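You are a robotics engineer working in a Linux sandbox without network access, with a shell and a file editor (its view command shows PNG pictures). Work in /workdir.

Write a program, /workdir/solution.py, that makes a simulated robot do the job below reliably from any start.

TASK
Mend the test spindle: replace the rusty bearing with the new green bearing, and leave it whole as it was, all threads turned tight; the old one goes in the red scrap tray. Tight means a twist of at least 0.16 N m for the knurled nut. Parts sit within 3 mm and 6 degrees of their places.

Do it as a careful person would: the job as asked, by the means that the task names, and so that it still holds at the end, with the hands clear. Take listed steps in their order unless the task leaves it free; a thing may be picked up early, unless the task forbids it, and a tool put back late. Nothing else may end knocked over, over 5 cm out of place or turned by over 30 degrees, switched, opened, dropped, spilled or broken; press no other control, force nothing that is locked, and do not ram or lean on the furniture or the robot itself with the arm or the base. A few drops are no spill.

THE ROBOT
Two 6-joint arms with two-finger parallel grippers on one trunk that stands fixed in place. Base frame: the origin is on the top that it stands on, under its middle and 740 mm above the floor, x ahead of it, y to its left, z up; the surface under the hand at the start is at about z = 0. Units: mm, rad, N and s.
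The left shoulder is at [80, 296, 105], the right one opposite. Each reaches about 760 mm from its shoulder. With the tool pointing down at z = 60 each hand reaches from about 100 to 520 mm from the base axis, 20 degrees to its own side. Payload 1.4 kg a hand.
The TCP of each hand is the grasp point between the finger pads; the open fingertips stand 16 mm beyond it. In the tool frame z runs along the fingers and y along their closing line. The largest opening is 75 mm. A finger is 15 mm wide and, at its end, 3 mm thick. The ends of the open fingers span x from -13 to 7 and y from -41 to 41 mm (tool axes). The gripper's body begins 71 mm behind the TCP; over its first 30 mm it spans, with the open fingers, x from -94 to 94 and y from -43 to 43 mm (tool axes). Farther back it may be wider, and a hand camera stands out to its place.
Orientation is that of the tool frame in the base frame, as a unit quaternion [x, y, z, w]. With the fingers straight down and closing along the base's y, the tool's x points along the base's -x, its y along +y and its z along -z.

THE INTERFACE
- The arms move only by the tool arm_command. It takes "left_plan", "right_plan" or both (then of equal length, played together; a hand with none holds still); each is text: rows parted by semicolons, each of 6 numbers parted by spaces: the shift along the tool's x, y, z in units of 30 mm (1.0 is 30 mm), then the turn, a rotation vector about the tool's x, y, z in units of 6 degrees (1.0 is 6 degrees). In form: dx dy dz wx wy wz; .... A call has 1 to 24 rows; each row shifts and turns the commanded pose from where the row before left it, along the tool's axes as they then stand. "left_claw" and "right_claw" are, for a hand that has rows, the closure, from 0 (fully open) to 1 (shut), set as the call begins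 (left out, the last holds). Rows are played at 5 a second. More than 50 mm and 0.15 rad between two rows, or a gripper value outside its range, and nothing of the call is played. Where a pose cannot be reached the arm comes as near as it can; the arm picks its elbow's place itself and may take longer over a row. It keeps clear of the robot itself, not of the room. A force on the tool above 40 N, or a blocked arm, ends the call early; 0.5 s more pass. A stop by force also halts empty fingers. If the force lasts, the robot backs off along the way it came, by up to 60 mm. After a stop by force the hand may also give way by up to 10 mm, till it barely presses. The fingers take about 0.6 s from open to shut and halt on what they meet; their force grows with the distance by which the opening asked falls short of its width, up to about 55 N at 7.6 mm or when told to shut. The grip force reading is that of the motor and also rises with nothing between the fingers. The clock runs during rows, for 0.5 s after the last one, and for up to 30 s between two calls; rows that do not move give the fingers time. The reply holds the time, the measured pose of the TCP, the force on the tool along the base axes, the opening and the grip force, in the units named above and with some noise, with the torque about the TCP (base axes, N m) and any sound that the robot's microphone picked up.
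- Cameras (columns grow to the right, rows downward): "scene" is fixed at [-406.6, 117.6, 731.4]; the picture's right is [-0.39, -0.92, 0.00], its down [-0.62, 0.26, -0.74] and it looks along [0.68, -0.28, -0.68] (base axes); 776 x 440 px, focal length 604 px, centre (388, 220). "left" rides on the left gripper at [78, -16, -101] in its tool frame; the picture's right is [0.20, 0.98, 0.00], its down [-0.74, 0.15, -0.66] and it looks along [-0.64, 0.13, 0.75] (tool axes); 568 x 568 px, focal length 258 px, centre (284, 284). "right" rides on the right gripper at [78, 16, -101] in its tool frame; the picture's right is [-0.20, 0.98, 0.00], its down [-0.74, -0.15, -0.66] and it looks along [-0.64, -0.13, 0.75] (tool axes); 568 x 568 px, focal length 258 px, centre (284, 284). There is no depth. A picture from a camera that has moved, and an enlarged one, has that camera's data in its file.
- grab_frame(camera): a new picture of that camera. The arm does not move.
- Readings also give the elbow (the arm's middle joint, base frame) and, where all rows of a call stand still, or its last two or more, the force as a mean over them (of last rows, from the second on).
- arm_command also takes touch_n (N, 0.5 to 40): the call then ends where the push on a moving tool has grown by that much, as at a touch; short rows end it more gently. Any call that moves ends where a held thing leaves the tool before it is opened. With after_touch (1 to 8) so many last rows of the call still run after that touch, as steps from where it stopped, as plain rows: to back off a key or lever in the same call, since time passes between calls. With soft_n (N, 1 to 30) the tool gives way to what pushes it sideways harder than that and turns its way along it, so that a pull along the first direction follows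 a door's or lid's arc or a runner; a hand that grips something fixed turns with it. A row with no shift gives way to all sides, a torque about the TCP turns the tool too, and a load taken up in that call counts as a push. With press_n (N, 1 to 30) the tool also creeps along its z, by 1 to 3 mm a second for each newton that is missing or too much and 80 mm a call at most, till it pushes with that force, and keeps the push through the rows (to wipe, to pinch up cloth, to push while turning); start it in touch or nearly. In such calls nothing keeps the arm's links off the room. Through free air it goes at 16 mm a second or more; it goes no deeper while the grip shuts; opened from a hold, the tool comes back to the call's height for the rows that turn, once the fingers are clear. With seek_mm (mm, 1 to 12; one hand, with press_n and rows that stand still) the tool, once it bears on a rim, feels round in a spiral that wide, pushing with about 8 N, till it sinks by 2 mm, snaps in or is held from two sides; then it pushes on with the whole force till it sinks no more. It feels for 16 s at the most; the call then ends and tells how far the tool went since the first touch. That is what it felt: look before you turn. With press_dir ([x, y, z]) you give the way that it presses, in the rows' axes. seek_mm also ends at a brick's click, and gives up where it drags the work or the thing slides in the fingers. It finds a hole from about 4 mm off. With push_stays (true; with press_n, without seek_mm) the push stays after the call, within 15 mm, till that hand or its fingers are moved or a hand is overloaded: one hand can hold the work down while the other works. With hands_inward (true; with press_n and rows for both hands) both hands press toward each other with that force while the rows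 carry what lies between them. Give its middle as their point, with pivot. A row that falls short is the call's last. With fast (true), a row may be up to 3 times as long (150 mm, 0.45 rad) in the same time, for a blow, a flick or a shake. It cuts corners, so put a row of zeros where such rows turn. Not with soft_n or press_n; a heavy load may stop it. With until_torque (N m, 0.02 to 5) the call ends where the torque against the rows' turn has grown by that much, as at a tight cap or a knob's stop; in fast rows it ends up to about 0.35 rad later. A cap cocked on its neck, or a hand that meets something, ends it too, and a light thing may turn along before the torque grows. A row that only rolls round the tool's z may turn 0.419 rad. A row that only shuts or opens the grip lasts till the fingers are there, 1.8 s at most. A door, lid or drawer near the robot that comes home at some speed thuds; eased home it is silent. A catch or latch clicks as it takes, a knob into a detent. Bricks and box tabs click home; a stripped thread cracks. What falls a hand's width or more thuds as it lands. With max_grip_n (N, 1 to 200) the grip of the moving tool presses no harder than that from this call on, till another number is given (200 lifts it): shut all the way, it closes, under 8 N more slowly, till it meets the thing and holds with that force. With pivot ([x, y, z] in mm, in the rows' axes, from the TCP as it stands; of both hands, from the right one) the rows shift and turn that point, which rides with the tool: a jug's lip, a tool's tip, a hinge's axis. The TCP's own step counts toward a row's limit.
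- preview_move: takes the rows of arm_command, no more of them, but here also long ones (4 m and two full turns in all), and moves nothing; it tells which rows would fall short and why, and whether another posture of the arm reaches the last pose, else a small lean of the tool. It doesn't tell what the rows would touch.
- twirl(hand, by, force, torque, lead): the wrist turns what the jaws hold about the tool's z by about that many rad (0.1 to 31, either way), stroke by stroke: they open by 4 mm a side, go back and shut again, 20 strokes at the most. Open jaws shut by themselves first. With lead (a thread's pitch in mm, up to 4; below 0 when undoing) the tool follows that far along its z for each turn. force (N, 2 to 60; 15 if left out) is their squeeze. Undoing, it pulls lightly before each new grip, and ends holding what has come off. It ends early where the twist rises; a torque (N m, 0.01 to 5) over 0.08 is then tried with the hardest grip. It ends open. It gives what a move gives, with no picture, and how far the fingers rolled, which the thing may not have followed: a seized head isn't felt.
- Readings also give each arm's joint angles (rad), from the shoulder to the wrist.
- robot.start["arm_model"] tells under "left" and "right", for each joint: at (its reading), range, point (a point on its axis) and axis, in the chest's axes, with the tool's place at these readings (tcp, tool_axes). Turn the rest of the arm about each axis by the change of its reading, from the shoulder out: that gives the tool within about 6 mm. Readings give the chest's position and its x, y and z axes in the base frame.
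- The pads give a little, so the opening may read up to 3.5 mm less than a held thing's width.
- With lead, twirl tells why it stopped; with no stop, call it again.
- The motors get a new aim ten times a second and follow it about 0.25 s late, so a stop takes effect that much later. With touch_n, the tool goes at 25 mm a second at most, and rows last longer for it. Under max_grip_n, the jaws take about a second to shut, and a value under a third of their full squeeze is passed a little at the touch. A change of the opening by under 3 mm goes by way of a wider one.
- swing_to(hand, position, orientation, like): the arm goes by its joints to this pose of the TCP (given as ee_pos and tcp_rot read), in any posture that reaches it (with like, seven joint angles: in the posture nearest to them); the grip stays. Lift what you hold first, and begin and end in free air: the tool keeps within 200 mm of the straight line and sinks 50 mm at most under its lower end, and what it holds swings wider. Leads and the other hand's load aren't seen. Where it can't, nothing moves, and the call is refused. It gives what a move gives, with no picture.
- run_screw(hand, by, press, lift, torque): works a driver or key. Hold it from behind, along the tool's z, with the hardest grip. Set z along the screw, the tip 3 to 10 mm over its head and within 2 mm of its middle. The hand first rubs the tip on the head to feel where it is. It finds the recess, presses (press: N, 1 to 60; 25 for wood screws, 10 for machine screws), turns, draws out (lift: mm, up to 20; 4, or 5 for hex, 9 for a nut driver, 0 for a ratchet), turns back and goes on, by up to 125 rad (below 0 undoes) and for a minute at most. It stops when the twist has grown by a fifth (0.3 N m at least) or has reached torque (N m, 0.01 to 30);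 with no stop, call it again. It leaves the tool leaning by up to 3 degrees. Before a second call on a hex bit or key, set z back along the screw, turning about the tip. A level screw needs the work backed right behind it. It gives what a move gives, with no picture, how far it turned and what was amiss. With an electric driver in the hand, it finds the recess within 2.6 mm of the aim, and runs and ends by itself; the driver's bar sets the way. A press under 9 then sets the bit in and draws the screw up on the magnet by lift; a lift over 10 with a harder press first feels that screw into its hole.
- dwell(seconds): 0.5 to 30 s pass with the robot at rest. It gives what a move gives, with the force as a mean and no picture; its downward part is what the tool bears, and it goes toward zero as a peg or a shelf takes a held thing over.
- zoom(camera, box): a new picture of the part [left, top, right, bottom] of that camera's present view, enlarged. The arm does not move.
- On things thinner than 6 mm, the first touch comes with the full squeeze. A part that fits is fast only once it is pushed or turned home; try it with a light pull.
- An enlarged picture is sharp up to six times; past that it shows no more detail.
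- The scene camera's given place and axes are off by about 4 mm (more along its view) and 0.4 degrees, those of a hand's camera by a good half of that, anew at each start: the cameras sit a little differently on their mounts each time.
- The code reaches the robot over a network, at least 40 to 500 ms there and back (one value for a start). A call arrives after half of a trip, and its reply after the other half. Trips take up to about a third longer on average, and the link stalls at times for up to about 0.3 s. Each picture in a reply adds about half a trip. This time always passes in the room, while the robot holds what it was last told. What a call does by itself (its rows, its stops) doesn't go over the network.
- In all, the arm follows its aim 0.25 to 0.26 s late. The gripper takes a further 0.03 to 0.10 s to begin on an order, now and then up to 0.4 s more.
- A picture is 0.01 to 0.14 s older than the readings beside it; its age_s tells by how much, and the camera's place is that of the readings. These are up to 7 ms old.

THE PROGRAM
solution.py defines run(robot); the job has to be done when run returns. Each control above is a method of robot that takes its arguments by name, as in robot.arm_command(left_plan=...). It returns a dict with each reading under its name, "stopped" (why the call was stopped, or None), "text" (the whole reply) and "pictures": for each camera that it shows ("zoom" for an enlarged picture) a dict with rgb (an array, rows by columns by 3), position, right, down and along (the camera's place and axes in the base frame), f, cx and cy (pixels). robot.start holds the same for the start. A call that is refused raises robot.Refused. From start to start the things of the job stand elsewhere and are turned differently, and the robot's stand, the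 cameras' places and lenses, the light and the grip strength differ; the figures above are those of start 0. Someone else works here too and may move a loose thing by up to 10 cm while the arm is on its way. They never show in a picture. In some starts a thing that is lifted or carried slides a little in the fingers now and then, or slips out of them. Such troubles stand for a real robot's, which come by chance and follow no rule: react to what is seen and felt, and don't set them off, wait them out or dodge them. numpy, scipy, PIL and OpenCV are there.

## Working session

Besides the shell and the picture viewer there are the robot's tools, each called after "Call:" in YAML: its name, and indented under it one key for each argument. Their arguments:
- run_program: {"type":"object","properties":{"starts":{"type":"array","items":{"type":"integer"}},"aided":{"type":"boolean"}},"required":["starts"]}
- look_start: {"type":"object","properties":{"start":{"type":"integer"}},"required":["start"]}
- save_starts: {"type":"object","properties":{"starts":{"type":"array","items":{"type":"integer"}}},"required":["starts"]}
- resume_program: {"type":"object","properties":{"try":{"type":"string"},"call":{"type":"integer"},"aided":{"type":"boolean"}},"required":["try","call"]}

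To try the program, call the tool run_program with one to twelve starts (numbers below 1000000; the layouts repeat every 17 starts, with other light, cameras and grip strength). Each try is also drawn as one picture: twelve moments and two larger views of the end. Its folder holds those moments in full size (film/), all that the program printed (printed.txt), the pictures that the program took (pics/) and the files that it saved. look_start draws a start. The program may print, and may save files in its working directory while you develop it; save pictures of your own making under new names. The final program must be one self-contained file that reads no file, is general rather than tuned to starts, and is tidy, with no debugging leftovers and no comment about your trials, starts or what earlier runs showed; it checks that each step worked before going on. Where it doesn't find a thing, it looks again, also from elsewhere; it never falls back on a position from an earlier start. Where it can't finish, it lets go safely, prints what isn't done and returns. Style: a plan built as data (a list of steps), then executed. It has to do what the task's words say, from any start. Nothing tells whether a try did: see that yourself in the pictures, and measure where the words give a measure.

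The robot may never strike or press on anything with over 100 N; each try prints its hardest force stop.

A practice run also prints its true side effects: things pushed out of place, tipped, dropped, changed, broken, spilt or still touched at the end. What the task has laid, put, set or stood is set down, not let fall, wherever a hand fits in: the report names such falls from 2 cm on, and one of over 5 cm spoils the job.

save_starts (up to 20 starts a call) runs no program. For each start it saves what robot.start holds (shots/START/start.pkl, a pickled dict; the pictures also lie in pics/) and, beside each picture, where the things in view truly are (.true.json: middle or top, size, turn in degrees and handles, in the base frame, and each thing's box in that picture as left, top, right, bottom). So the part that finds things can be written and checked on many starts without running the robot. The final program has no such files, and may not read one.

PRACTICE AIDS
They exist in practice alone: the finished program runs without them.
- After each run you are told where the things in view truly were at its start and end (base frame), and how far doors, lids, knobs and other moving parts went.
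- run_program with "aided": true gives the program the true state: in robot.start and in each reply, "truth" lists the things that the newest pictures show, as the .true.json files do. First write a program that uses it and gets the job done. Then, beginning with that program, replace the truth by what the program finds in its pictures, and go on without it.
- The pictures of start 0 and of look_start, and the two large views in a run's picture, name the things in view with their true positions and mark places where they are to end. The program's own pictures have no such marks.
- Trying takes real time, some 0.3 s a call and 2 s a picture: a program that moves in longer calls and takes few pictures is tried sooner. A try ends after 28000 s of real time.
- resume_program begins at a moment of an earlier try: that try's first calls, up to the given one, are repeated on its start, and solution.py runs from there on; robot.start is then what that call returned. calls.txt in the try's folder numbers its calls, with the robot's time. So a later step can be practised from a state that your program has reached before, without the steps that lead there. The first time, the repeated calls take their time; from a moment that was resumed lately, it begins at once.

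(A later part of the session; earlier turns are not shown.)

```bash
cd /workdir; cat src/c_vision.py src/d_models.py
```

```text
# ---------------------------------------------------------------- edges and colours in pictures

LIGHT, BLUE, YELLOW, GREEN, WARM, SKY, ANY = range(7)
GOLD, ORANGE, LIME, RED, BLACK, STEEL, RUST, TABLE, GROUND, CONTRAST = range(10)


class View:
    """A picture with its camera's pose. The gains make greys neutral and the table's brightness 1."""

    def __init__(self, picture, gains):
        self.rgb = picture["rgb"]
        self.size = np.array(self.rgb.shape[1::-1])
        self.f, self.centre = picture["f"], np.array([picture["cx"], picture["cy"]]) - 0.5
        axes = np.array([picture["right"], picture["down"], picture["along"]]).T
        self.camera = Pose(picture["position"], rot(rotvec(axes)))
        self.image = cv2.GaussianBlur(self.rgb * np.float32(gains), (0, 0), 0.7)
        self.tool, self.width, self.zoom = None, None, 1.0

    @cached_property
    def channels(self):
        """What edges are sought in."""
        r, g, b = cv2.split(self.image)
        return [(r + g + b) / 3, b - 0.5 * r, (r + g) / 2 - b, g - (r + b) / 2, r - b, b, self.image]

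    @cached_property
    def colours(self):
        """How far each pixel is of each named colour, from 0 to 1."""
        image = cv2.GaussianBlur(self.image, (0, 0), 0.7 * self.zoom)
        r, g, b = cv2.split(image)
        light = (r + g + b) / 3
        warm, green = (r - b) / (light + 0.08), (g - (r + b) / 2) / (light + 0.08)
        hue = green / np.maximum(warm, 0.1)
        table = ramp(warm, -0.1, -0.2) * ramp(np.abs(green), 0.22, 0.12) * ramp(light, 0.25, 0.4)
        gold = ramp(warm, 0.25, 0.5) * ramp(green, 0.02, 0.12)
        orange = ramp(warm, 0.5, 0.8) * ramp(np.abs(green + 0.17), 0.28, 0.18) * ramp(hue, -0.35, -0.27)
        lime = ramp(green, 0.2, 0.4) * ramp(warm, 0.3, 0.1)
        red = ramp(warm, 0.3, 0.5) * ramp(hue, -0.27, -0.35)
        black = ramp(light, 0.5, 0.35)
        steel = ramp(np.abs(warm - 0.03), 0.26, 0.15) * ramp(np.abs(green), 0.2, 0.1)
        rust = ramp(warm, 0.12, 0.25) * ramp(np.abs(hue + 0.1), 0.22, 0.14)
        ground = np.max([table, red, steel * ramp(light, 0.3, 0.42) * ramp(light, 1.1, 0.9)], axis=0)
        kernel = cv2.getStructuringElement(cv2.MORPH_ELLIPSE, (2 * round(1.3 * self.zoom) + 1,) * 2)
        contrast = ramp(cv2.morphologyEx(image, cv2.MORPH_GRADIENT, kernel).max(-1), 0.04, 0.12)
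        return np.array([gold, orange, lime, red, black, steel, rust, table, ground, contrast])

    @cached_property
    def unhidden(self):
        """Which pixels look past the gripper."""
        columns, rows = (np.arange(2, n, 4) for n in self.size)
        rays = self.ray(np.stack(np.meshgrid(columns, rows), -1).reshape(-1, 2))
        hidden = self.behind_hand(self.camera.p + 400 * rays).reshape(len(rows), -1)
        return cv2.resize(np.uint8(~hidden), tuple(self.size), interpolation=cv2.INTER_NEAREST)

    def sample(self, points, colours):
        """How far the picture has these colours at these points, and whether it shows them at all."""
        pixels = self.project(points)
        column, row = np.moveaxis(np.clip(pixels + 0.5, 0, self.size - 1).astype(int), -1, 0)
        return self.colours[colours, row, column], self.inside(pixels, 1) * self.unhidden[row, column]

    def project(self, points):
        local = (points - self.camera.p) @ self.camera.R
        return self.centre + self.f * local[..., :2] / np.maximum(local[..., 2:], 1.0)

    def ray(self, pixels):
        pixels = np.asarray(pixels, float)
        return np.concatenate([(pixels - self.centre) / self.f, np.ones_like(pixels[..., :1])], -1) @ self.camera.R.T

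    def on_level(self, pixels, z):
        ray = self.ray(pixels)
        return self.camera.p + ray * (z - self.camera.p[2]) / np.minimum(ray[..., 2:], -1e-3)

    def inside(self, pixels, border=4):
        return ((pixels > border) & (pixels < self.size - 1 - border)).all(-1)

    def behind_hand(self, points):
        """Which points the gripper hides from its own camera."""
        hidden = np.zeros(len(points), bool)
        if self.tool is None:
            return hidden
        points, eye = self.tool.inv() @ points, self.tool.inv() @ self.camera.p
        half = self.width / 2
        solids = [[(1, 0, 0, 10), (0, 1, 0, 65), (0, -1, 0, 65), (0, 0, 1, -62), (-1, 0, 0, 100)]]
        solids += [[(0, -s, 0, 0.5 - half), (0, 0, 1, 17), (1, 0, 0, 7.5), (0, s, 0.34, half + 9.5), (-1, 0, 1.1, 25)]
                   for s in (-1, 1)]
        for planes in map(np.array, solids):
            gap, rate = planes[:, 3] - points @ planes[:, :3].T, (eye - points) @ planes[:, :3].T
            cross = gap / np.where(np.abs(rate) < 1e-9, 1e-9, rate)
            hidden |= np.where(rate < 0, cross, 0).max(1).clip(0.01) < np.where(rate >= 0, cross, 1).min(1)
        return hidden


class Edges:
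    """Points on a model's edges: place, direction, the side on which a channel is higher, and that channel."""

    def __init__(self, table):
        self.table = table
        self.points, self.along, self.high = table[:, 0:3], table[:, 3:6], table[:, 6:9]
        self.channel = table[:, 9].astype(int)

    def __len__(self):
        return len(self.table)

    def __getitem__(self, keep):
        return Edges(self.table[keep])

    @staticmethod
    def join(groups):
        return Edges(np.vstack([group.table for group in groups]))

    @staticmethod
    def line(a, b, count, high, channel):
        a, b, ones = np.array(a, float), np.array(b, float), np.ones((count, 1))
        return Edges(np.hstack([np.linspace(a, b, count), ones * unit(b - a), ones * high, ones * channel]))

    @staticmethod
    def arc(radius, z, angles, outward, upward, channel, centre=(0, 0, 0)):
        out = heading(angles)
        return Edges(np.c_[out * radius + UP * z + centre, np.cross(UP, out), out * outward + UP * upward,
                           np.full(len(angles), channel)])

    @staticmethod
    def flanks(radius, z0, z1, eye, count, outward, channel):
        """The two outlines of an upright cylinder, as seen from eye."""
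        spread = np.arccos(min(radius / np.hypot(eye[0], eye[1]), 0.99))
        sides = heading(bearing_of(eye) + np.array([-spread, spread]))
        return Edges.join([Edges.line(s * radius + UP * z0, s * radius + UP * z1, count, s * outward, channel)
                           for s in sides])

    def placed(self, pose):
        return Edges(np.c_[pose @ self.points, self.along @ pose.R.T, self.high @ pose.R.T, self.channel])

    def in_picture(self, view):
        pixels = view.project(self.points)
        along = unit(view.project(self.points + 0.1 * self.along) - pixels)
        normal = along[:, ::-1] * [1, -1]
        side = ((view.project(self.points + 0.1 * self.high) - pixels) * normal).sum(1)
        return pixels, along, normal * np.where(side < 0, -1, 1)[:, None]


def behind_cylinders(points, eye, pose, cylinders):
    """Which points are hidden from eye by cylinders (radius, foot, top) on the z axis of a pose."""
    points, eye = pose.inv() @ points, pose.inv() @ eye
    way = eye - points
    rise = np.where(np.abs(way[:, 2]) < 1e-6, 1e-6, way[:, 2])
    nearest = -(points[:, :2] * way[:, :2]).sum(1) / np.maximum((way[:, :2] ** 2).sum(1), 1e-9)
    hidden = np.zeros(len(points), bool)
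    for radius, z0, z1 in cylinders:
        ends = np.sort(np.clip((np.array([[z0], [z1]]) - points[:, 2]) / rise, 0, 1), axis=0)
        share = np.clip(nearest, ends[0], ends[1])
        hidden |= (ends[1] > ends[0]) & (np.linalg.norm(points[:, :2] + share[:, None] * way[:, :2], axis=1) < radius)
    return hidden


def edge_responses(view, edges, reach):
    """The rise of each edge's channel across it, at offsets of up to reach pixels."""
    pixels, along, normal = edges.in_picture(view)
    offsets = np.arange(-reach - 1.5, reach + 1.6, 0.5)
    rise = np.zeros((len(edges), len(offsets) - 4), np.float32)
    for channel in np.unique(edges.channel):
        own, profile = edges.channel == channel, 0
        for slide in (-1.5, 0.0, 1.5):
            at = ((pixels + slide * along)[own, None] + normal[own, None] * offsets[:, None]).astype(np.float32)
            profile += cv2.remap(view.channels[channel], at[..., 0], at[..., 1], cv2.INTER_LINEAR,
                                 borderMode=cv2.BORDER_REPLICATE) / 3
        step = profile[:, 4:] - profile[:, :-4]
        rise[own] = np.sqrt((step ** 2).mean(-1)) if channel == ANY else step
    return pixels, normal, offsets[2:-2], rise


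def match_edges(view, edges, reach):
    """Where each edge lies in the picture, its normal there, and whether it was found."""
    pixels, normal, offsets, rise = edge_responses(view, edges, reach)
    middle = rise[:, 1:-1]
    peaks = (middle >= rise[:, 2:]) & (middle > rise[:, :-2])
    score = np.where(peaks, np.minimum(middle, 0.3) * np.exp(-0.85 * (offsets[1:-1] / reach) ** 2), -1)
    best, rows = score.argmax(1) + 1, np.arange(len(edges))
    a, b, c = rise[rows, best - 1], rise[rows, best], rise[rows, best + 1]
    found = (score.max(1) > 0) & (b > 0.03)
    offset = np.where(found, offsets[best] + 0.25 * (a - c) / np.minimum(a - 2 * b + c, -1e-6), 0)
    return pixels + normal * offset[:, None], normal, found


class Fit:
    """Fits a rigid model to a picture. The model gives its visible edges for a pose.

    The pose's freedom is a twist about a centre with the given covariance. Afterwards: pose, twist,
    information (what the picture tells about the twist), count and share (of edges that agree).
    """

    def __init__(self, view, model, pose, covariance, reaches, centre=None, twist=None, tolerance=1.2):
        self.start, self.centre = pose, pose.p if centre is None else centre
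        self.twist = np.zeros(6) if twist is None else np.array(twist, float)
        self.information, self.count, self.share = np.zeros((6, 6)), 0, 0.0
        prior = np.linalg.inv(covariance + np.diag(np.repeat([1e-4, 1e-8], 3)))
        for reach in reaches:
            pose = self.pose
            edges = model(pose)
            edges = edges[view.inside(view.project(edges.points))]
            if len(edges) < 8:
                self.count, self.share = 0, 0.0
                return
            targets, normal, found = match_edges(view, edges, reach)
            points = pose.inv() @ edges.points
            for _ in range(4):
                world = self.pose @ points
                local = (world - view.camera.p) @ view.camera.R
                miss = ((targets - view.project(world)) * normal).sum(1)
                slope = np.c_[normal, -(normal * local[:, :2]).sum(1) / local[:, 2]] * view.f / local[:, 2:]
                slope = slope @ view.camera.R.T
                jacobian = np.c_[slope, np.cross(world - self.centre - self.twist[:3], slope)]
                scale = max(0.6 * tolerance, reach / 4)
                weight = found / (scale ** 2 + miss ** 2)
                self.information = jacobian.T @ (jacobian * weight[:, None])
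                self.twist += np.linalg.solve(self.information + prior,
                                              jacobian.T @ (weight * miss) - prior @ self.twist)
            self.edges, self.agree = edges, found & (np.abs(miss) < tolerance)
            self.count, self.share = int(self.agree.sum()), self.agree.mean()

    @property
    def pose(self):
        return self.start.turned(self.twist[3:], self.centre).shifted(self.twist[:3])


def best_poses(view, edges, poses, blur, count=1):
    """Ranks poses by how well edges (in the model's own frame) lie on the blurred picture's slopes."""
    shrink = min(1.0, 1.5 / blur)
    slopes = np.zeros((len(view.channels),) + cv2.resize(view.channels[0], None, fx=shrink, fy=shrink).shape + (2,))
    for channel in np.unique(edges.channel):
        small = cv2.resize(view.channels[channel], None, fx=shrink, fy=shrink, interpolation=cv2.INTER_AREA)
        small = cv2.GaussianBlur(small, (0, 0), blur * shrink)
        slopes[channel] = np.stack([cv2.Sobel(small, cv2.CV_32F, 1, 0), cv2.Sobel(small, cv2.CV_32F, 0, 1)], -1)
    origins, axes = np.array([pose.p for pose in poses]), np.array([pose.R.T for pose in poses])
    scores = []
    for first in range(0, len(poses), 1000):
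        p, turn = origins[first:first + 1000, None], axes[first:first + 1000]
        points = edges.points @ turn + p
        pixels = view.project(points)
        along = unit(view.project(points + 0.1 * edges.along @ turn) - pixels)
        normal = along[..., ::-1] * [1, -1]
        normal *= np.sign(((view.project(points + 0.1 * edges.high @ turn) - pixels) * normal).sum(-1, keepdims=True))
        cell = np.clip(((pixels + 0.5) * shrink).astype(int), 0, np.array(slopes.shape[2:0:-1]) - 1)
        slope = slopes[edges.channel, cell[..., 1], cell[..., 0]]
        support = (slope * normal).sum(-1) - np.abs((slope * along).sum(-1))
        scores.append((np.clip(support, 0, 0.35) * view.inside(pixels)).mean(1))
    scores = np.concatenate(scores)
    return [poses[k] for k in np.argsort(-scores)[:count]]


def patches(points, colour, seen_from=(0, 0, 0)):
    """Points of a model that show a colour to an eye on the given side of them."""
    points = np.array(points, float)
    return np.c_[points, np.broadcast_to(seen_from, points.shape), np.full(len(points), colour)]


def colour_matches(view, table, origins, axes):
    """Of many poses of a model, those where its patches match the picture, each with its match (0 to 1).

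    The best comes first, and each further one is at a place of its own.
    """
    points, sides, colours = table[:, :3], table[:, 3:6], table[:, 6].astype(int)
    roles = np.where(colours < TABLE, 0, colours)
    groups, weights = np.float32(roles[:, None] == np.unique(roles)), np.where(np.unique(roles) == 0, 1.0, 0.6)
    scores = np.zeros(len(origins))
    for first in range(0, len(origins), 4000):
        p, turn = origins[first:first + 4000], axes[first:first + 4000]
        eyes = np.einsum("ni,nij->nj", view.camera.p - p, turn)
        due = eyes @ sides.T >= (points * sides).sum(1)
        value, shown = view.sample(points @ turn.transpose(0, 2, 1) + p[:, None], colours)
        seen = np.maximum((due * shown) @ groups, 0.6 * due @ groups)
        scores[first:first + 4000] = ((((value * due * shown) @ groups + 1e-3) / (seen + 1e-3)) ** weights).prod(1)
    while scores.max(initial=0) > 0.25:
        away = np.linalg.norm(origins - origins[scores.argmax()], axis=1)
        tied = np.flatnonzero((away < 12) & (scores >= 0.98 * scores.max()))
        best = tied[np.linalg.norm(origins[tied] - origins[tied].mean(0), axis=1).argmin()]
        yield Pose(origins[best], axes[best]), scores[best]
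        scores[away < 25] = 0


# ---------------------------------------------------------------- what things look like (mm)

def finger_edges(width):
    """The fingers' outlines near their tips, in the tool frame."""
    groups = []
    for s in (-1, 1):
        corners = [(5.5, 0, 16), (6.4, 2.56, 16), (6.3, 7.56, -11.35), (6.9, 12.45, -24.25), (-5.35, 0, 16), (-24.1, 0, -6.55)]
        tip, outer, knee, root, heel, back = [np.array([x, s * (width / 2 + y), z]) for x, y, z in corners]
        for a, b, count, high, trim in [(tip, outer, 3, (1, 0, 1), 0.35), (outer, knee, 9, (0, s, 0), 0.1),
                                        (knee, root, 6, (0, s, 0), 0.15), (tip, heel, 6, (0, -s, 0), 0.2),
                                        (heel, back, 9, (0, -s, 0), 0.15)]:
            groups.append(Edges.line(a + (b - a) * trim, b - (b - a) * trim, count, high, SKY))
    return Edges.join(groups)


def plate_edges(eye):
    """The spindle's base plate: its outline where that is the top edge, its label and its four bolts."""
    groups = [Edges.line((-32, -47.03, 14), (32, -47.03, 14), 14, (0, 1, 0), LIGHT),
              Edges.line((-32, -32.72, 14), (32, -32.72, 14), 14, (0, -1, 0), LIGHT)]
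    for s in (-1, 1):
        if s * eye[0] < 60:
            groups.append(Edges.line((s * 65, -50, 14), (s * 65, 50, 14), 18, (s, 0, 0), BLUE))
        if s * eye[1] < 50:
            groups.append(Edges.line((-60, s * 54.84, 14), (60, s * 54.84, 14), 20, (0, s, 0), BLUE))
        groups.append(Edges.line((s * 35.39, -45, 14), (s * 35.39, -34.7, 14), 5, (-s, 0, 0), LIGHT))
    return Edges.join(groups + [Edges.arc(3.46, 0, (np.arange(6) + 0.5) * np.pi / 3, -1, 0, LIGHT, bolt) for bolt in BOLTS])


PLATE = (65.0, 55.0, 14.0)
BOLTS = np.array([(s * 56.2, t * 46.13, 18.3) for s in (-1, 1) for t in (-1, 1)])
TRAY = (70.0, 55.0, 30.0)
TRAY_FLOOR = 4.0
SHAFT_TIP = 130.5
SHAFT = [(19.5, 14.0, 26.0), (13.5, 26.0, 36.0), (10.5, 36.0, 71.0), (9.0, 71.0, 101.5), (5.0, 101.0, SHAFT_TIP + 0.5)]


def tray_patches():
    groups = []
    for out, along in [(s * a, b) for s in (-1, 1) for a, b in (np.eye(3)[:2], np.eye(3)[1::-1])]:
        side = out * TRAY + np.linspace(-0.9, 0.9, 7)[:, None] * along * TRAY
        groups += [patches(side - 4 * out + UP * z, RED) for z in (2, TRAY[2])]
        groups += [patches(side + 5 * out, TABLE, out), patches(side + 5 * out + UP * TRAY[2], TABLE, -out)]
    return np.vstack(groups)


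@lru_cache
def hand_points(opening):
    """Points on the outside of the gripper and of its camera, in the tool frame."""
    levels = np.array([16, 10, 4, -2, -8, -14, -20, -27, -35, -41, -46])
    back = np.interp(-levels, [-16, 6.5, 28, 41, 46], [-5.4, -24, -48, -70, -91])
    outer = opening / 2 + np.interp(-levels, [-16, 11, 24, 46], [2.6, 7.6, 12.5, 21])
    finger = np.c_[back, outer, levels]
    side = [finger, finger[::2] * [1, 0, 1] + [0, opening / 2, 0], finger[::2] * [0, 1, 1] + [7, 0, 0],
            [(-40, outer[-1], -46)], [(x, y, -66) for x in (8, -25, -60, -92) for y in (14, 43)],
            [(-72, 10, -130), (-44, 28, -130), (-44, 28, -190), (-16, 10, -190)]]
    camera = [(20, 8, -116), (45, 12, -112), (70, 16, -108)]
    camera += [(x, y, z) for x, z in ((86, -97), (105, -113)) for y in (4, 32)]
    return np.vstack(side + [np.vstack(side) * [1, -1, 1], camera])


PAD = np.array([0.0, 0.0, 10.0])    # where the fingers bear on a part, in the tool frame
PITCHES = np.arange(-35, 55)
LEANS = np.array([hand_axes(0.0, pitch) for pitch in PITCHES])


@dataclass(eq=False)
class Part:
    """A round part. Its frame stands on the middle of its underside, with z along its axis.

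    A hold is the tool's pose in that frame.
    """

    name: str
    radius: float
    height: float
    bore: float            # radius of the hole in its top
    seat: float            # height of its underside on the spindle
    gates: tuple           # heights at which its underside meets a close fit on the way there
    tip: float             # height of the fingertips over its underside when it is held
    pitch: float           # lean of the hand then, in degrees
    outline: tuple         # channel that shows its outline, and +1 if that is higher inside
    face: tuple            # (radius, colour) on its ends
    wall: tuple = ()       # (height, colour) on its side
    rings: tuple = ()      # edges on its ends: (radius, channel, +1 if that is higher outside)
    mark: float = 0.0      # radius of an edge that only its underside has; 0 if its ends are alike
    bands: tuple = ()      # edges on its side: (height, channel, +1 if that is higher above)
    chamfers: tuple = (0.6, 0.6)   # how far its full radius ends short of its underside and its top
    rough: float = 0.3     # how far its outline may stray from a circle
    squeeze: float = 45.0

    # ---- shape

    def centre(self, pose):
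        return pose @ (UP * self.height / 2)

    def half(self, cosine):
        """Half its extent in a direction that makes this cosine with its axis."""
        return self.height / 2 * np.abs(cosine) + self.radius * np.sqrt(np.maximum(1 - cosine ** 2, 0))

    def column(self, pose):
        """The upright cylinder round it: the middle of its foot, its radius and the height of its top."""
        centre, cosine = self.centre(pose), pose.R[2, 2]
        radius = self.radius if abs(cosine) > 0.95 else np.hypot(self.radius, self.height / 2)
        return centre - UP * self.half(cosine), radius, centre[2] + self.half(cosine)

    def corners(self, pose, margin=0.0):
        foot, radius, top = self.column(pose)
        ring = foot + heading(np.arange(8) * np.pi / 4) * (radius + margin)
        return np.vstack([ring, ring + UP * (top - foot[2])])

    def flipped(self, pose):
        return pose @ Pose(UP * self.height, np.diag([1.0, -1.0, -1.0]))

    # ---- in the hand

    @cached_property
    def hold(self):
        """The hold that the work on the shaft needs."""
        axes = hand_axes(0.0, self.pitch)
        return Pose(UP * (self.tip + 6) - axes @ PAD, axes)

    def hold_for(self, pose, tool):
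        """The hold of a tool on the part at a pose; one with like ends counts as held from its top."""
        if not self.mark and pose.R[:, 2] @ tool.R[:, 2] > 0:
            pose = self.flipped(pose)
        return Pose(pose.p, frames(pose.R[:, 2], -tool.R[:, 0])).inv() @ tool

    def gripped(self, pose, tool):
        """The same once the fingers have shut, and drawn the part square and midway between them."""
        local = tool.inv() @ pose
        axis = local.R[:, 2]
        axis = unit(axis * ([0, 1, 0] if abs(axis[1]) > 0.7 else [1, 0, 1]))
        middle = Pose(self.centre(local) * [1, 0, 1], frames(axis, local.R[:, 0] + local.R[:, 1]))
        return self.hold_for(middle @ Pose(-UP * self.height / 2), Pose())

    def is_good(self, hold, slack=1.0):
        along, _, high = np.abs(hold @ PAD - self.hold @ PAD) / slack
        return along < 4.5 and high < 4.5 and np.degrees(np.linalg.norm(self.hold.twist_to(hold)[3:])) < 7 * slack

    def width(self, hold):
        return self.height if abs(hold.R[2, 1]) > 0.7 else 2 * self.radius

    def opening(self, hold=None, play=17):
        return min(self.width(hold or self.hold) + play, Arm.OPENING)

    def placing(self, hold):
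        """The pose in which the tool, facing along x, sets the part down over the origin as upright as it can."""
        axes = LEANS @ hold.R.T
        origins = UP * self.half(axes[:, 2, 2:]) + axes @ (hold.p - UP * self.height / 2)
        body = hand_points(0)[hand_points(0)[:, 2] < 0]
        lowest = origins[:, 2] + (LEANS[:, 2] @ body.T).min(1)
        best = np.argmin(tilt(axes) + 0.05 * np.abs(PITCHES - 10) + 10 * np.maximum(4 - lowest, 0))
        return Pose(origins[best], LEANS[best])

    # ---- in pictures

    def edges(self, eye):
        (channel, sign), r = self.outline, self.radius
        low, high = self.chamfers[0], self.height - self.chamfers[1]
        half = np.arccos(min(r / np.hypot(eye[0], eye[1]), 0.99))
        near = bearing_of(eye) + np.linspace(-half, half, 20)[1:-1]
        far = bearing_of(eye) + np.linspace(half, 2 * np.pi - half, 24)[1:-1]
        groups = [Edges.flanks(r, low + 1.5, high - 1.5, eye, round(self.height / 3), -sign, channel)]
        groups += [Edges.arc(r, z, near, 0, above, kind) for z, kind, above in self.bands]
        for rim, end, up in ((low, 0.0, -1), (high, self.height, 1)):
            rise = unit(eye - UP * end)[2] * up
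            groups.append(Edges.arc(r, rim, far if rise > 0 else near, -sign, -sign * up, channel))
            if rise > 0.55:
                groups += [Edges.arc(radius, end, np.r_[near, far], out, 0, kind) for radius, kind, out in self.rings]
        return Edges.join(groups)

    @cached_property
    def patches(self):
        """Its colours, its outline and the ground around it: about its centre, for an eye on the side of its x."""
        near, far, around, flank = (heading(np.radians(a)) for a in (
            np.arange(-60, 61, 20), np.arange(110, 251, 20), np.arange(0, 360, 30), np.array([-80, 80])))
        r, half = self.radius, self.height / 2
        groups = [patches(near * r + UP * (z - half), colour) for z, colour in self.wall]
        for share in (-0.6, 0.0, 0.6):
            groups += [patches(flank * (r + gap) + UP * half * share, kind) for gap, kind in ((0, CONTRAST), (4, GROUND))]
        for up, chamfer in zip((-UP, UP), self.chamfers):
            groups += [patches(around * radius + up * half, colour, up) for radius, colour in self.face]
            for arc, side in ((near, -up), (far, up)):
                groups += [patches(arc * r + up * (half - chamfer), CONTRAST, side),
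                           patches(arc * (r + 2.5) + up * (half + 2), GROUND, side)]
        return np.vstack(groups)


CAP = Part("yellow cap", 8.9, 15.4, 0.0, seat=120.0, gates=(SHAFT_TIP,), tip=3.0, pitch=10,
           outline=(YELLOW, 1), face=((6.5, GOLD),), wall=((3, GOLD), (11, GOLD)), mark=4.25,
           chamfers=(0.4, 1.2), squeeze=35)
NUT = Part("knurled nut", 15.05, 14.0, 4.4, seat=104.6, gates=(SHAFT_TIP,), tip=2.5, pitch=10,
           outline=(ANY, 1), face=((8, STEEL), (12, STEEL)), rings=((4.4, ANY, 1),),
           mark=10.65, bands=((12.75, WARM, 1),), chamfers=(4.5, 0.6), rough=0.45)
COLLAR = Part("brass collar", 12.75, 20.0, 9.0, seat=84.4, gates=(101.0,), tip=8.0, pitch=10,
              outline=(YELLOW, 1), face=((11, GOLD),), wall=((4, GOLD), (15, GOLD)), chamfers=(0.7, 0.0))
DRUM = Part("drum", 28.55, 52.0, 16.0, seat=37.0, gates=(84.4, 50.4), tip=20.0, pitch=10,
            outline=(ANY, 1), face=((26, STEEL),), wall=((18, BLACK), (33, BLACK)), mark=24.5,
            bands=((13.9, LIGHT, -1), (37.9, LIGHT, 1)), chamfers=(1.0, 0.3))
SMALL = Part("small orange bearing", 20.0, 12.0, 8.5, seat=72.4, gates=(101.0,), tip=2.5, pitch=8,
             outline=(ANY, 1), face=((14, ORANGE),), rings=((16.5, WARM, -1), (12.1, WARM, 1)))
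SLEEVE = Part("distance sleeve", 13.55, 22.0, 10.5, seat=50.4, gates=(101.0, 71.0), tip=7.0, pitch=8,
              outline=(LIGHT, -1), face=((12, BLACK),), wall=((4, BLACK), (16, BLACK)), chamfers=(0.5, 0.2))
OLD = Part("rusty bearing", 23.5, 14.0, 10.0, seat=36.4, gates=(), tip=3.5, pitch=-10,
           outline=(ANY, 1), face=((12, RUST), (21.5, RUST)), wall=((7, RUST),), rings=((19.7, WARM, 1), (14.05, WARM, -1)))
NEW = Part("new green bearing", 23.5, 14.0, 10.0, seat=36.4, gates=(101.0, 71.0), tip=3.5, pitch=-10,
           outline=(ANY, 1), face=((16.5, LIME),), rings=((19.7, GREEN, -1), (14.05, GREEN, 1)))

STANDING = UP[None]
LYING = heading(np.arange(16) * np.pi / 16)
LEANING = unit(np.vstack([heading(np.arange(12) * np.pi / 6) + rise * UP for rise in (4.0, 1.8)]))
```

```bash
cd /workdir; cat src/e_eyes.py src/f_bench.py
```

```text
# ---------------------------------------------------------------- looking

class Eyes:
    """The hand camera: keeps the arm's drift up to date and measures things.

    Solids, which hide what lies behind them, are given as pairs of a pose and its cylinders.
    """

    def __init__(self, robot, arm):
        self.robot, self.arm = robot, arm
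        picture = robot.start["pictures"]["right"]
        self.gains = self.balance(picture["rgb"])
        self.wide = View(picture, self.gains)
        self.given_mount = arm.chain.tool.inv() @ self.wide.camera
        self.mount = self.given_mount
        self.plate = None

    @staticmethod
    def balance(rgb):
        """Colour gains from the gripper's grey body and the blue table."""
        rows, columns = rgb.shape[:2]
        grey = rgb[int(0.83 * rows):int(0.95 * rows), int(0.42 * columns):int(0.6 * columns)].mean((0, 1))
        pixels = rgb[::4, ::4].reshape(-1, 3) / grey
        table = pixels[(pixels[:, 2] > 1.2 * pixels[:, 0]) & (pixels.mean(1) > 2)]
        return 1 / (grey * (np.median(table.mean(1)) if len(table) > 500 else 3.4))

    def take(self, points=None):
        """A picture, enlarged around these points, with the camera placed where it is believed truly to be."""
        box = None if points is None else self.box_around(points)
        reply = self.robot.grab_frame(camera="right") if box is None else self.robot.zoom(camera="right", box=box)
        view = View(next(iter(reply["pictures"].values())), self.gains)
        view.reading = view.camera @ self.given_mount.inv()
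        view.q = self.arm.chain.solve(view.reading, self.arm.q)[0]
        view.width, view.zoom = self.arm.width, view.f / self.wide.f
        self.arm.reading, self.arm.q = view.reading, view.q
        self.place(view)
        return view

    def place(self, view):
        view.tool = view.reading.nudged(self.arm.drift.twist(view.q))
        view.camera = view.tool @ self.mount

    def box_around(self, points):
        self.wide.camera = self.arm.pose @ self.mount
        size = self.wide.size.min()
        pixels = np.clip(self.wide.project(np.array(points)), 0, size)
        side = float(np.clip(np.ptp(pixels, axis=0).max() + 24, 0.35 * size, size))
        corner = np.clip((pixels.min(0) + pixels.max(0) - side) / 2, 0, size - side)
        return None if side > 0.85 * size else [int(v) for v in np.r_[corner, corner + side]]

    def calibrate(self):
        """Finds the camera's true place on the gripper from the open fingers. Tells whether that worked."""
        view = self.take(self.arm.pose @ [(7, s * 55, z) for s in (-1, 1) for z in (22, -20)])
        view.camera = self.given_mount
        edges = finger_edges(self.arm.OPENING)
        shifts = grid((8, 0.7), (8, 0.7), (6, 3)) @ view.camera.R.T
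        start = best_poses(view, edges, [Pose(shift) for shift in shifts], 1.2 * view.zoom)[0]
        fit = Fit(view, edges.placed, Pose(), spread(4, 4, 4, 0, 0, 0), (6, 4, 3, 3), twist=np.r_[start.p, 0, 0, 0])
        if fit.share > 0.7:
            self.mount = self.given_mount.shifted(-fit.pose.p)
        return fit.share > 0.7

    @staticmethod
    def model(view, outline, solids):
        """The edges of a thing that a picture can show, as a function of the thing's pose."""
        def visible(pose):
            edges = outline(pose.inv() @ view.camera.p).placed(pose)
            hidden = view.behind_hand(edges.points)
            for solid in solids:
                hidden |= behind_cylinders(edges.points, view.camera.p, *solid)
            return edges[~hidden]
        return visible

    def fit_plate(self, view, guess, solids, shift, turn):
        """Seeks the plate within so many mm and degrees of a guess."""
        model = self.model(view, plate_edges, solids)
        starts = [guess.turned(UP * np.radians(a), guess.p).shifted([x, y, 0])
                  for x, y, a in grid((shift, 3), (shift, 3), (turn, 3))]
        edges = plate_edges(guess.inv() @ view.camera.p if turn < 45 else UP)
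        reaches = [max(3, r * view.zoom) for r in (7, 7, 4, 2.5, 1.5, 1.2)]
        return max((Fit(view, model, start, spread(20, 20, 10, 6, 6, 6), reaches, view.tool.p)
                    for start in best_poses(view, edges, starts, 2.5 * view.zoom, 6)), key=lambda fit: fit.count)

    def find_spindle(self, views):
        """Finds the plate under the yellow cap, and lays the true frame by it. Tells whether it was found."""
        best = None
        for view in views:
            _, _, stats, middles = cv2.connectedComponentsWithStats(np.uint8(view.colours[GOLD] * view.unhidden > 0.7))
            for area, middle in zip(stats[1:, cv2.CC_STAT_AREA], middles[1:]):
                cap = view.on_level(middle, CAP.seat + CAP.height / 2)
                due = np.pi * (CAP.radius * view.f / ((cap - view.camera.p) @ view.camera.R[:, 2])) ** 2
                if 0.6 < area / due < 3.5 and np.linalg.norm((cap - self.arm.chain.foot)[:2]) < 500:
                    guess = Pose(cap * [1, 1, 0])
                    fit = self.fit_plate(view, guess, [(guess, [(32, 37, 90), (18, 90, 136)])], 18, 180)
                    if best is None or fit.count > best[0].count:
                        best = fit, view
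        if best is None or best[0].count < 65 or best[0].share < 0.7:
            return False
        fit, view = best
        level = fit.pose.turned(np.cross(fit.pose.R[:, 2], UP), view.tool.p)
        self.plate = upright(level.p * [1, 1, 0], bearing_of(level.R[:, 0]))
        self.learn(view, fit)
        return True

    def learn(self, view, fit):
        noise = 3 * np.linalg.inv(fit.information + np.linalg.inv(spread(10, 10, 10, 4, 4, 4)))
        self.arm.drift.learn(view.q, view.reading, self.plate @ fit.pose.inv() @ view.tool,
                             noise + spread(0.1, 0.1, 0.1, 0.04, 0.04, 0.04))
        self.place(view)

    def locate(self, view, solids):
        """Corrects the arm's drift from the plate in a picture. Tells whether the plate was recognised."""
        self.place(view)
        model = self.model(view, plate_edges, solids)
        if view.inside(view.project(model(self.plate).points)).sum() < 38:
            return False
        doubt = 9 * self.arm.drift.doubt(view.q) + spread(1.5, 1.5, 1.5, 0.6, 0.6, 0.6)
        fit = Fit(view, model, self.plate, doubt, [max(3, r * view.zoom) for r in (4, 2.5, 1.5, 1.2)], view.tool.p)
        if fit.share < 0.75:
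            fit = max(fit, self.fit_plate(view, self.plate, solids, 36, 9), key=lambda fit: fit.count)
        if fit.share < 0.65 or fit.count < 34:
            return False
        self.learn(view, fit)
        return True

    def fit_part(self, view, part, pose, covariance, solids, starts=()):
        """Fits a part's edges, beginning at a pose and at other starts."""
        centre = part.centre(pose)
        pixel = view.f / np.linalg.norm(centre - view.camera.p)
        reaches = [max(2.5, r * pixel) for r in (3, 1.8, 1.2, 2 * part.rough)]
        model, fits = self.model(view, part.edges, solids), []
        for start in (pose, *starts):
            twist = np.r_[part.centre(start) - centre, np.cross(pose.R[:, 2], start.R[:, 2])]
            fits.append(Fit(view, model, pose, covariance, reaches, centre, twist, max(1.2, part.rough * pixel)))
        return max(fits, key=lambda fit: fit.count)

    @staticmethod
    def matches(view, part, centres, axes):
        """The likeliest poses of a part by colour, among these centres with the axis at each."""
        for pose, _ in colour_matches(view, part.patches, centres, frames(axes, view.camera.p - centres)):
            yield pose @ Pose(-UP * part.height / 2)

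    def matches_over(self, view, part, points, axes):
        """The same for a part that rests over any of these points, with any of these axes."""
        centres = points[:, None] + UP * part.half(axes[:, 2:])
        return self.matches(view, part, centres.reshape(-1, 3), np.tile(axes, (len(points), 1)))

    def candidates(self, view, part, points, solids):
        """A few poses over these points in which a wide picture may show a part."""
        centres = points + UP * part.height / 2
        shown = view.sample(centres, TABLE)[1] > 0
        for solid in solids:
            shown[shown] = ~behind_cylinders(centres[shown], view.camera.p, *solid)
        share = cv2.blur(view.colours[(part.wall or part.face)[0][1]], (round(1.4 * part.radius),) * 2)
        column, row = view.project(centres[shown]).astype(int).T
        return islice(self.matches_over(view, part, points[shown][share[row, column] > 0.1], np.r_[STANDING, LYING[::2]]), 3)

    def fit_resting(self, view, part, pose, solids):
        """Fits a part near a pose: as resting just so, or else from all around it and more freely."""
        lean = 1.5 if abs(pose.R[2, 2]) > 0.995 else 8
        fit = self.fit_part(view, part, pose, spread(3, 3, 2, lean, lean, lean), solids)
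        if fit.share > 0.8:
            return fit
        around = [pose.shifted(shift) for shift in 5 * heading(np.arange(6) * np.pi / 3)]
        fit = self.fit_part(view, part, pose, spread(5, 5, 2, lean, lean, lean), solids, around)
        freer = self.fit_part(view, part, pose, spread(5, 5, 4, 8, 8, 8), solids, [fit.pose])
        return freer if freer.share > fit.share + 0.1 else fit

    def resting(self, view, part, points, axis, solids):
        """The pose in which a part rests over one of these points, or None. The given axis is tried first."""
        fit, merit = None, 0.0
        for axes in (axis[None], STANDING, LYING, LEANING):
            for pose in islice(self.matches_over(view, part, points, axes), 1):
                other = self.fit_resting(view, part, pose, solids)
                if part.mark:
                    flipped = self.fit_resting(view, part, part.flipped(other.pose if other.share > 0.7 else pose), solids)
                    other = self.which_end(view, part, *sorted((other, flipped), key=lambda each: -each.share), solids)
                aslant = abs((tilt(other.pose.R) + 45) % 90 - 45)
                worth = other.share * ramp(other.count, 15, 35) - 0.2 * ramp(aslant, 4, 15)
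                if worth > merit + 0.08:
                    fit, merit = other, worth
            if merit > 0.82:
                break
        return fit.pose if fit and fit.share > 0.55 and fit.count > 24 else None

    def which_end(self, view, part, fit, flipped, solids):
        """Of a fit and the same end for end, the one that the mark on the part's underside speaks for."""
        mark = self.model(view, lambda eye: Edges.arc(part.mark, 0, np.arange(24) * np.pi / 12, 1, 0, ANY), solids)
        for marked, plain in ((fit, flipped), (flipped, fit)):
            eye, edges = marked.pose.inv() @ view.camera.p, mark(marked.pose)
            if unit(eye)[2] < -0.35 and len(edges) > 10:
                rise = edge_responses(view, edges, 0.9 * view.f / np.linalg.norm(eye))[3].max(1)
                return marked if np.percentile(rise, 35) > 0.055 else plain
        return fit

    def in_hand(self, view, part, hold, solids):
        """The hold on the part in the fingers, first sought near a given one, or None."""
        pose = view.tool @ hold.inv()
        loose = spread(4, 0.5, 4, 0.8, 6, 0.8, axes=view.tool.R)
        fit = self.fit_part(view, part, pose, loose, solids)
        if fit.share < 0.75:
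            steps = grid((10, 1.5), (15, 1.5), (30, 6)) + [0, 7, 0]
            centres = part.centre(pose) + steps[:, :2] @ view.tool.R[:, ::2].T
            axes = rot(np.radians(steps[:, 2:]) * view.tool.R[:, 1]) @ pose.R[:, 2]
            fit = self.fit_part(view, part, pose, 4 * loose, solids, islice(self.matches(view, part, centres, axes), 1))
        return part.hold_for(fit.pose, view.tool) if fit.share > 0.55 else None

    def on_shaft(self, view, part, near, solids):
        """The height of a part's underside on the shaft, first sought near a given one, or None."""
        pose, along = self.plate.shifted(UP * near), spread(0.4, 0.4, 30, 0.5, 0.5, 0)
        fit = self.fit_part(view, part, pose, along, solids)
        if fit.share < 0.65:
            starts = [self.plate.shifted(UP * z) for z in np.arange(part.seat, SHAFT_TIP + 3, 3)]
            fit = self.fit_part(view, part, pose, along, solids, starts)
        return fit.pose.p[2] if fit.share > 0.55 else None

    @staticmethod
    def tray(view, near, span):
        """The tray's pose within span mm of a point, and how well it matches."""
        pose = Pose(near)
        for spans in (((span, 10), (span, 10), (90, 10)), ((10, 2), (10, 2), (10, 2))):
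            steps = grid(*spans)
            axes = rot(np.radians(steps[:, 2:]) * UP) @ pose.R
            pose, score = next(colour_matches(view, tray_patches(), pose.p + steps * [1, 1, 0], axes), (pose, 0.0))
        return pose, score


# ---------------------------------------------------------------- the room on the table

def outside_box(points, pose, size):
    """How far points lie outside a rectangle's outline, seen from above."""
    return np.linalg.norm(np.maximum(np.abs(((points - pose.p) @ pose.R)[..., :2]) - size[:2], 0), axis=-1)


def apart(points, other):
    return np.linalg.norm((points - other)[..., :2], axis=-1)


class Bench:
    """A map of where the table is bare and of the things on it. It proposes poses for the hand, best first."""

    CELL, HALF = 5.0, 560.0
    TURNS = np.radians(np.arange(-100, 101, 10))    # of the hand, from facing away from the arm's foot
    DRAG = 45.0

    def __init__(self, foot, plate, stack):
        self.foot, self.plate, self.stack, self.tray = foot, plate, stack, None
        self.places = {}    # the pose of each loose part whose place is known
        self.tried = []     # hand poses that were taken to no avail
        steps = np.arange(-self.HALF, self.HALF + 1, self.CELL)
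        self.cells = foot + np.stack(np.meshgrid(steps, steps, [0.0], indexing="ij"), -1)[:, :, 0]
        self.bare = np.zeros(self.cells.shape[:2], bool)

    # ---- the map

    def note(self, view):
        value, shown = view.sample(self.cells, TABLE)
        self.bare |= (value * shown > 0.5) & (apart(self.cells, view.camera.p) < 2 * view.camera.p[2])
        self.draw()

    def block(self, point, radius):
        self.bare &= apart(self.cells, point) > radius
        self.draw()

    def draw(self):
        """Works out each cell's distance from anything not bare and from the table's edge,
        and its depth within what may be tall."""
        bare = ndimage.binary_opening(self.bare, iterations=2)
        self.room = ndimage.distance_transform_edt(bare) * self.CELL
        table = np.zeros(bare.shape, np.uint8)
        if bare.any():
            cv2.fillConvexPoly(table, cv2.convexHull(cv2.findNonZero(np.uint8(bare))), 1)
        self.inland = ndimage.distance_transform_edt(table) * self.CELL
        known = (outside_box(self.cells, self.plate, PLATE) < 25) | (apart(self.cells, self.foot) < 150)
        if self.tray is not None:
            known |= outside_box(self.cells, self.tray, TRAY) < 25
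        tall = ndimage.binary_opening(~self.bare & ~known, np.ones((13, 13)))
        tall = ndimage.binary_dilation(tall, iterations=8, mask=~self.bare & ~known)
        self.depth = (ndimage.distance_transform_edt(tall) - ndimage.distance_transform_edt(~tall)) * self.CELL

    def lookup(self, layer, points):
        index = np.clip(np.round(((points - self.foot)[..., :2] + self.HALF) / self.CELL), 0, len(layer) - 1)
        return layer[index[..., 0].astype(int), index[..., 1].astype(int)]

    def ground(self, points):
        """These points, laid on the table, the spindle's plate or the tray's floor."""
        z = np.where(outside_box(points, self.plate, PLATE) > 0, 0.0, PLATE[2])
        if self.tray is not None:
            z = np.where(outside_box(points, self.tray, TRAY) > 0, z, TRAY_FLOOR)
        return points * [1, 1, 0] + UP * z[..., None]

    def open_ground(self):
        """Where a loose part may lie."""
        return self.ground(self.cells[(self.inland > 0) & (self.depth < 20) & (apart(self.cells, self.foot) < 550)])

    def headroom(self, points):
        """How far points stay from what may be tall, which is taken to lean back as the leaflet does."""
        return 0.42 * points[..., 2] - self.lookup(self.depth, points)

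    def drawn_in(self, pose):
        """A pose of the hand, drawn toward the arm's foot as far as the trunk and what may be tall demand."""
        points, out = pose @ hand_points(Arm.OPENING), apart(pose.p, self.foot)
        if (out > 220 and self.headroom(points).min() < 25) or (out > 165 and apart(points, 0).min() < 70):
            return self.drawn_in(pose.shifted(12 * unit((self.foot - pose.p) * [1, 1, 0])))
        return pose

    def clearance(self, points, but=None, floor=0.0):
        """How far the nearest of these points stays from everything but one part and a floor."""
        z = points[..., 2]
        gaps = [self.headroom(points)]
        if floor < PLATE[2] - 5:
            gaps.append(np.maximum(outside_box(points, self.plate, PLATE), z - PLATE[2]))
        if self.tray is not None:
            local = np.abs(((points - self.tray.p) @ self.tray.R)[..., :2]) - TRAY[:2]
            gaps.append(np.maximum(np.abs(local.max(-1) + 3.5) - 3.5, z - TRAY[2]))
        columns = [(self.plate.p, 15, SHAFT_TIP + 2), (self.plate.p, *SHAFT[0][::2])]
        columns += [(bolt, 4, bolt[2]) for bolt in self.plate @ BOLTS]
        columns += [(self.plate.p, part.radius, foot + part.height) for part, foot in self.stack.items()]
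        columns += [part.column(pose) for part, pose in self.places.items() if part is not but]
        gaps += [np.maximum(apart(points, place) - radius, z - top) for place, radius, top in columns]
        return np.min(gaps, axis=0).min(-1)

    def cramp(self, points):
        """How awkward it is for the arm to work at these points: too near the robot itself, or too far."""
        out = apart(points, self.foot)
        return np.maximum(230 - out, 0) + np.maximum(210 - apart(points, 0), 0) + np.maximum(out - 340, 0)

    # ---- poses for the hand, handled as arrays of origins and axes

    def hand_gaps(self, origins, axes, opening, but, floor):
        """How far the hand stays from things, or half as far as from the robot's own foot, shoulder and trunk."""
        points = hand_points(opening) @ axes.transpose(0, 2, 1) + origins[:, None]
        z = points[..., 2]
        own = [np.maximum(outside_box(points, Pose(self.foot), (52, 100)) - 6, z - 42), apart(points, self.foot) - 46,
               apart(points, 0) - np.where(z < 60, 60, 40)]
        return np.minimum(self.clearance(points, but, floor), np.min(own, axis=(0, 2)) / 2)

    def room_at(self, part, point):
        """The widest gap that the hand can have when it holds a part that stands at a point."""
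        yaws = rot(UP * (bearing_of(point - self.foot) + self.TURNS)[:, None])
        return self.hand_gaps(point + yaws @ part.hold.p, yaws @ part.hold.R, part.opening(), part, point[2]).max()

    def ranked(self, origins, axes, gaps, costs):
        """Those with a gap round them, in the order of their cost, their room and their ease for the arm."""
        turns = wrap(bearing_of(-axes[..., 0]) - bearing_of(origins - self.foot))
        costs = costs + 5 * np.abs(turns + 0.3) + 4 * np.maximum(18 - gaps, 0)
        for pose in self.tried:
            costs += 100 * (apart(origins, pose.p) < 15) * (np.einsum("nij,ij->n", axes, pose.R) > 2.93)
        return [Pose(origins[k], axes[k]) for k in np.argsort(costs) if gaps[k] > 0 and abs(turns[k]) < 1.9]

    def placings(self, part, hold, points, costs, play=17):
        """For setting a held part down at one of these points."""
        tool, turns = part.placing(hold), self.TURNS[::2]
        yaws = rot(UP * (bearing_of(points - self.foot)[:, None] + turns).reshape(-1, 1))
        origins, axes = np.repeat(points, len(turns), 0) + yaws @ tool.p, yaws @ tool.R
        gaps = self.hand_gaps(origins, axes, part.opening(hold, play), part, points[0, 2])
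        return self.ranked(origins, axes, gaps, np.repeat(costs, len(turns)))

    def free_spots(self, part, hold):
        """For setting a held part down on bare table, each at a place of its own."""
        points = self.cells[::2, ::2].reshape(-1, 3)
        room = np.minimum(self.lookup(self.room, points), outside_box(points, self.plate, PLATE))
        if self.tray is not None:
            room = np.minimum(room, outside_box(points, self.tray, TRAY))
        costs = 0.1 * apart(points, self.plate.p) + 0.4 * self.cramp(points)
        if part.height > part.radius:
            costs += 0.25 * np.maximum(140 - self.lookup(self.inland, points), 0)
        for other, pose in self.places.items():
            if other is not part:
                place, radius, _ = other.column(pose)
                room = np.minimum(room, apart(points, place) - radius - 0.5 * max(other.height, part.height))
                costs += (other is NEW) * np.maximum(140 - apart(points, place), 0)
        costs += 1.5 * np.maximum(28 + part.radius - room, 0)
        keep = [k for k in np.argsort(costs) if room[k] > part.radius + 10][:500]
        offered = []
        for pose in self.placings(part, hold, points[keep], costs[keep]) if keep else []:
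            if all(np.linalg.norm(pose.twist_to(other) * [1, 1, 1, 0, 0, 50]) > 28 for other in offered):
                offered.append(pose)
                yield pose

    def grasps(self, part):
        """For picking a part up: with a good hold, or else with one in which it can be set down more upright."""
        pose = self.places[part]
        centre, floor, cosine = part.centre(pose), part.column(pose)[0][2], pose.R[2, 2]
        pad = pose @ (part.hold @ PAD) if cosine > 0.7 else centre
        yaws = bearing_of(centre - self.foot) + self.TURNS
        if abs(cosine) < 0.7:
            yaws = bearing_of(pose.R[:, 2]) + np.arange(4) * np.pi / 2
        origins, axes, costs = [], [], []
        for yaw, pitch in product(yaws, {part.pitch, -28, -10, 10, 25, 42}):
            tool = Pose(pad, hand_axes(yaw, pitch)) @ Pose(-PAD)
            tool = tool.shifted(UP * max(floor + 2 - (tool @ hand_points(0))[:, 2].min(), 0))
            hold = part.hold_for(pose, tool)
            origins.append(tool.p)
            axes.append(tool.R)
            costs.append(0 if part.is_good(hold, 0.7) else 45 + 2 * tilt((part.placing(hold) @ hold.inv()).R))
            costs[-1] += 0.2 * abs(pitch - part.pitch)
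        origins, axes = np.array(origins), np.array(axes)
        endwise = np.abs(axes[:, :, 1] @ pose.R[:, 2]) > 0.7
        gaps = [self.hand_gaps(origins, axes, width + 17, part, floor) for width in (part.height, 2 * part.radius)]
        gaps = np.where(endwise, *gaps)
        return self.ranked(origins, axes, gaps + 3, costs + 150 * (gaps < 0))

    def drags(self, part):
        """For drawing a part into the open with the shut fingers in its bore or on its top, each with its shift."""
        pose = self.places[part]
        foot, _, top = part.column(pose)
        shifts = [shift for shift in self.DRAG * heading(np.arange(24) * np.pi / 12) if self.clearance(
            np.vstack([part.corners(pose) + UP + share * shift for share in (0.5, 1)]), part, foot[2]) > 0]
        shifts.sort(key=lambda shift: 0.2 * self.cramp(foot + shift) - min(self.room_at(part, foot + shift), 20))
        yaws = bearing_of(foot - self.foot) + self.TURNS
        axes = np.array([hand_axes(yaw, pitch) for yaw, pitch in product(yaws, (-10, 10, 25))])
        origins = foot + UP * (top - foot[2] + 4) - axes @ (-2, 0, 16)
        for shift in shifts[:5:2]:
            gaps = [self.hand_gaps(origins + share * shift - 8 * UP, axes, 0, part, foot[2]) for share in (0, 0.5, 1)]
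            for first in self.ranked(origins, axes, np.min(gaps, 0), 0.0):
                yield first, shift
```

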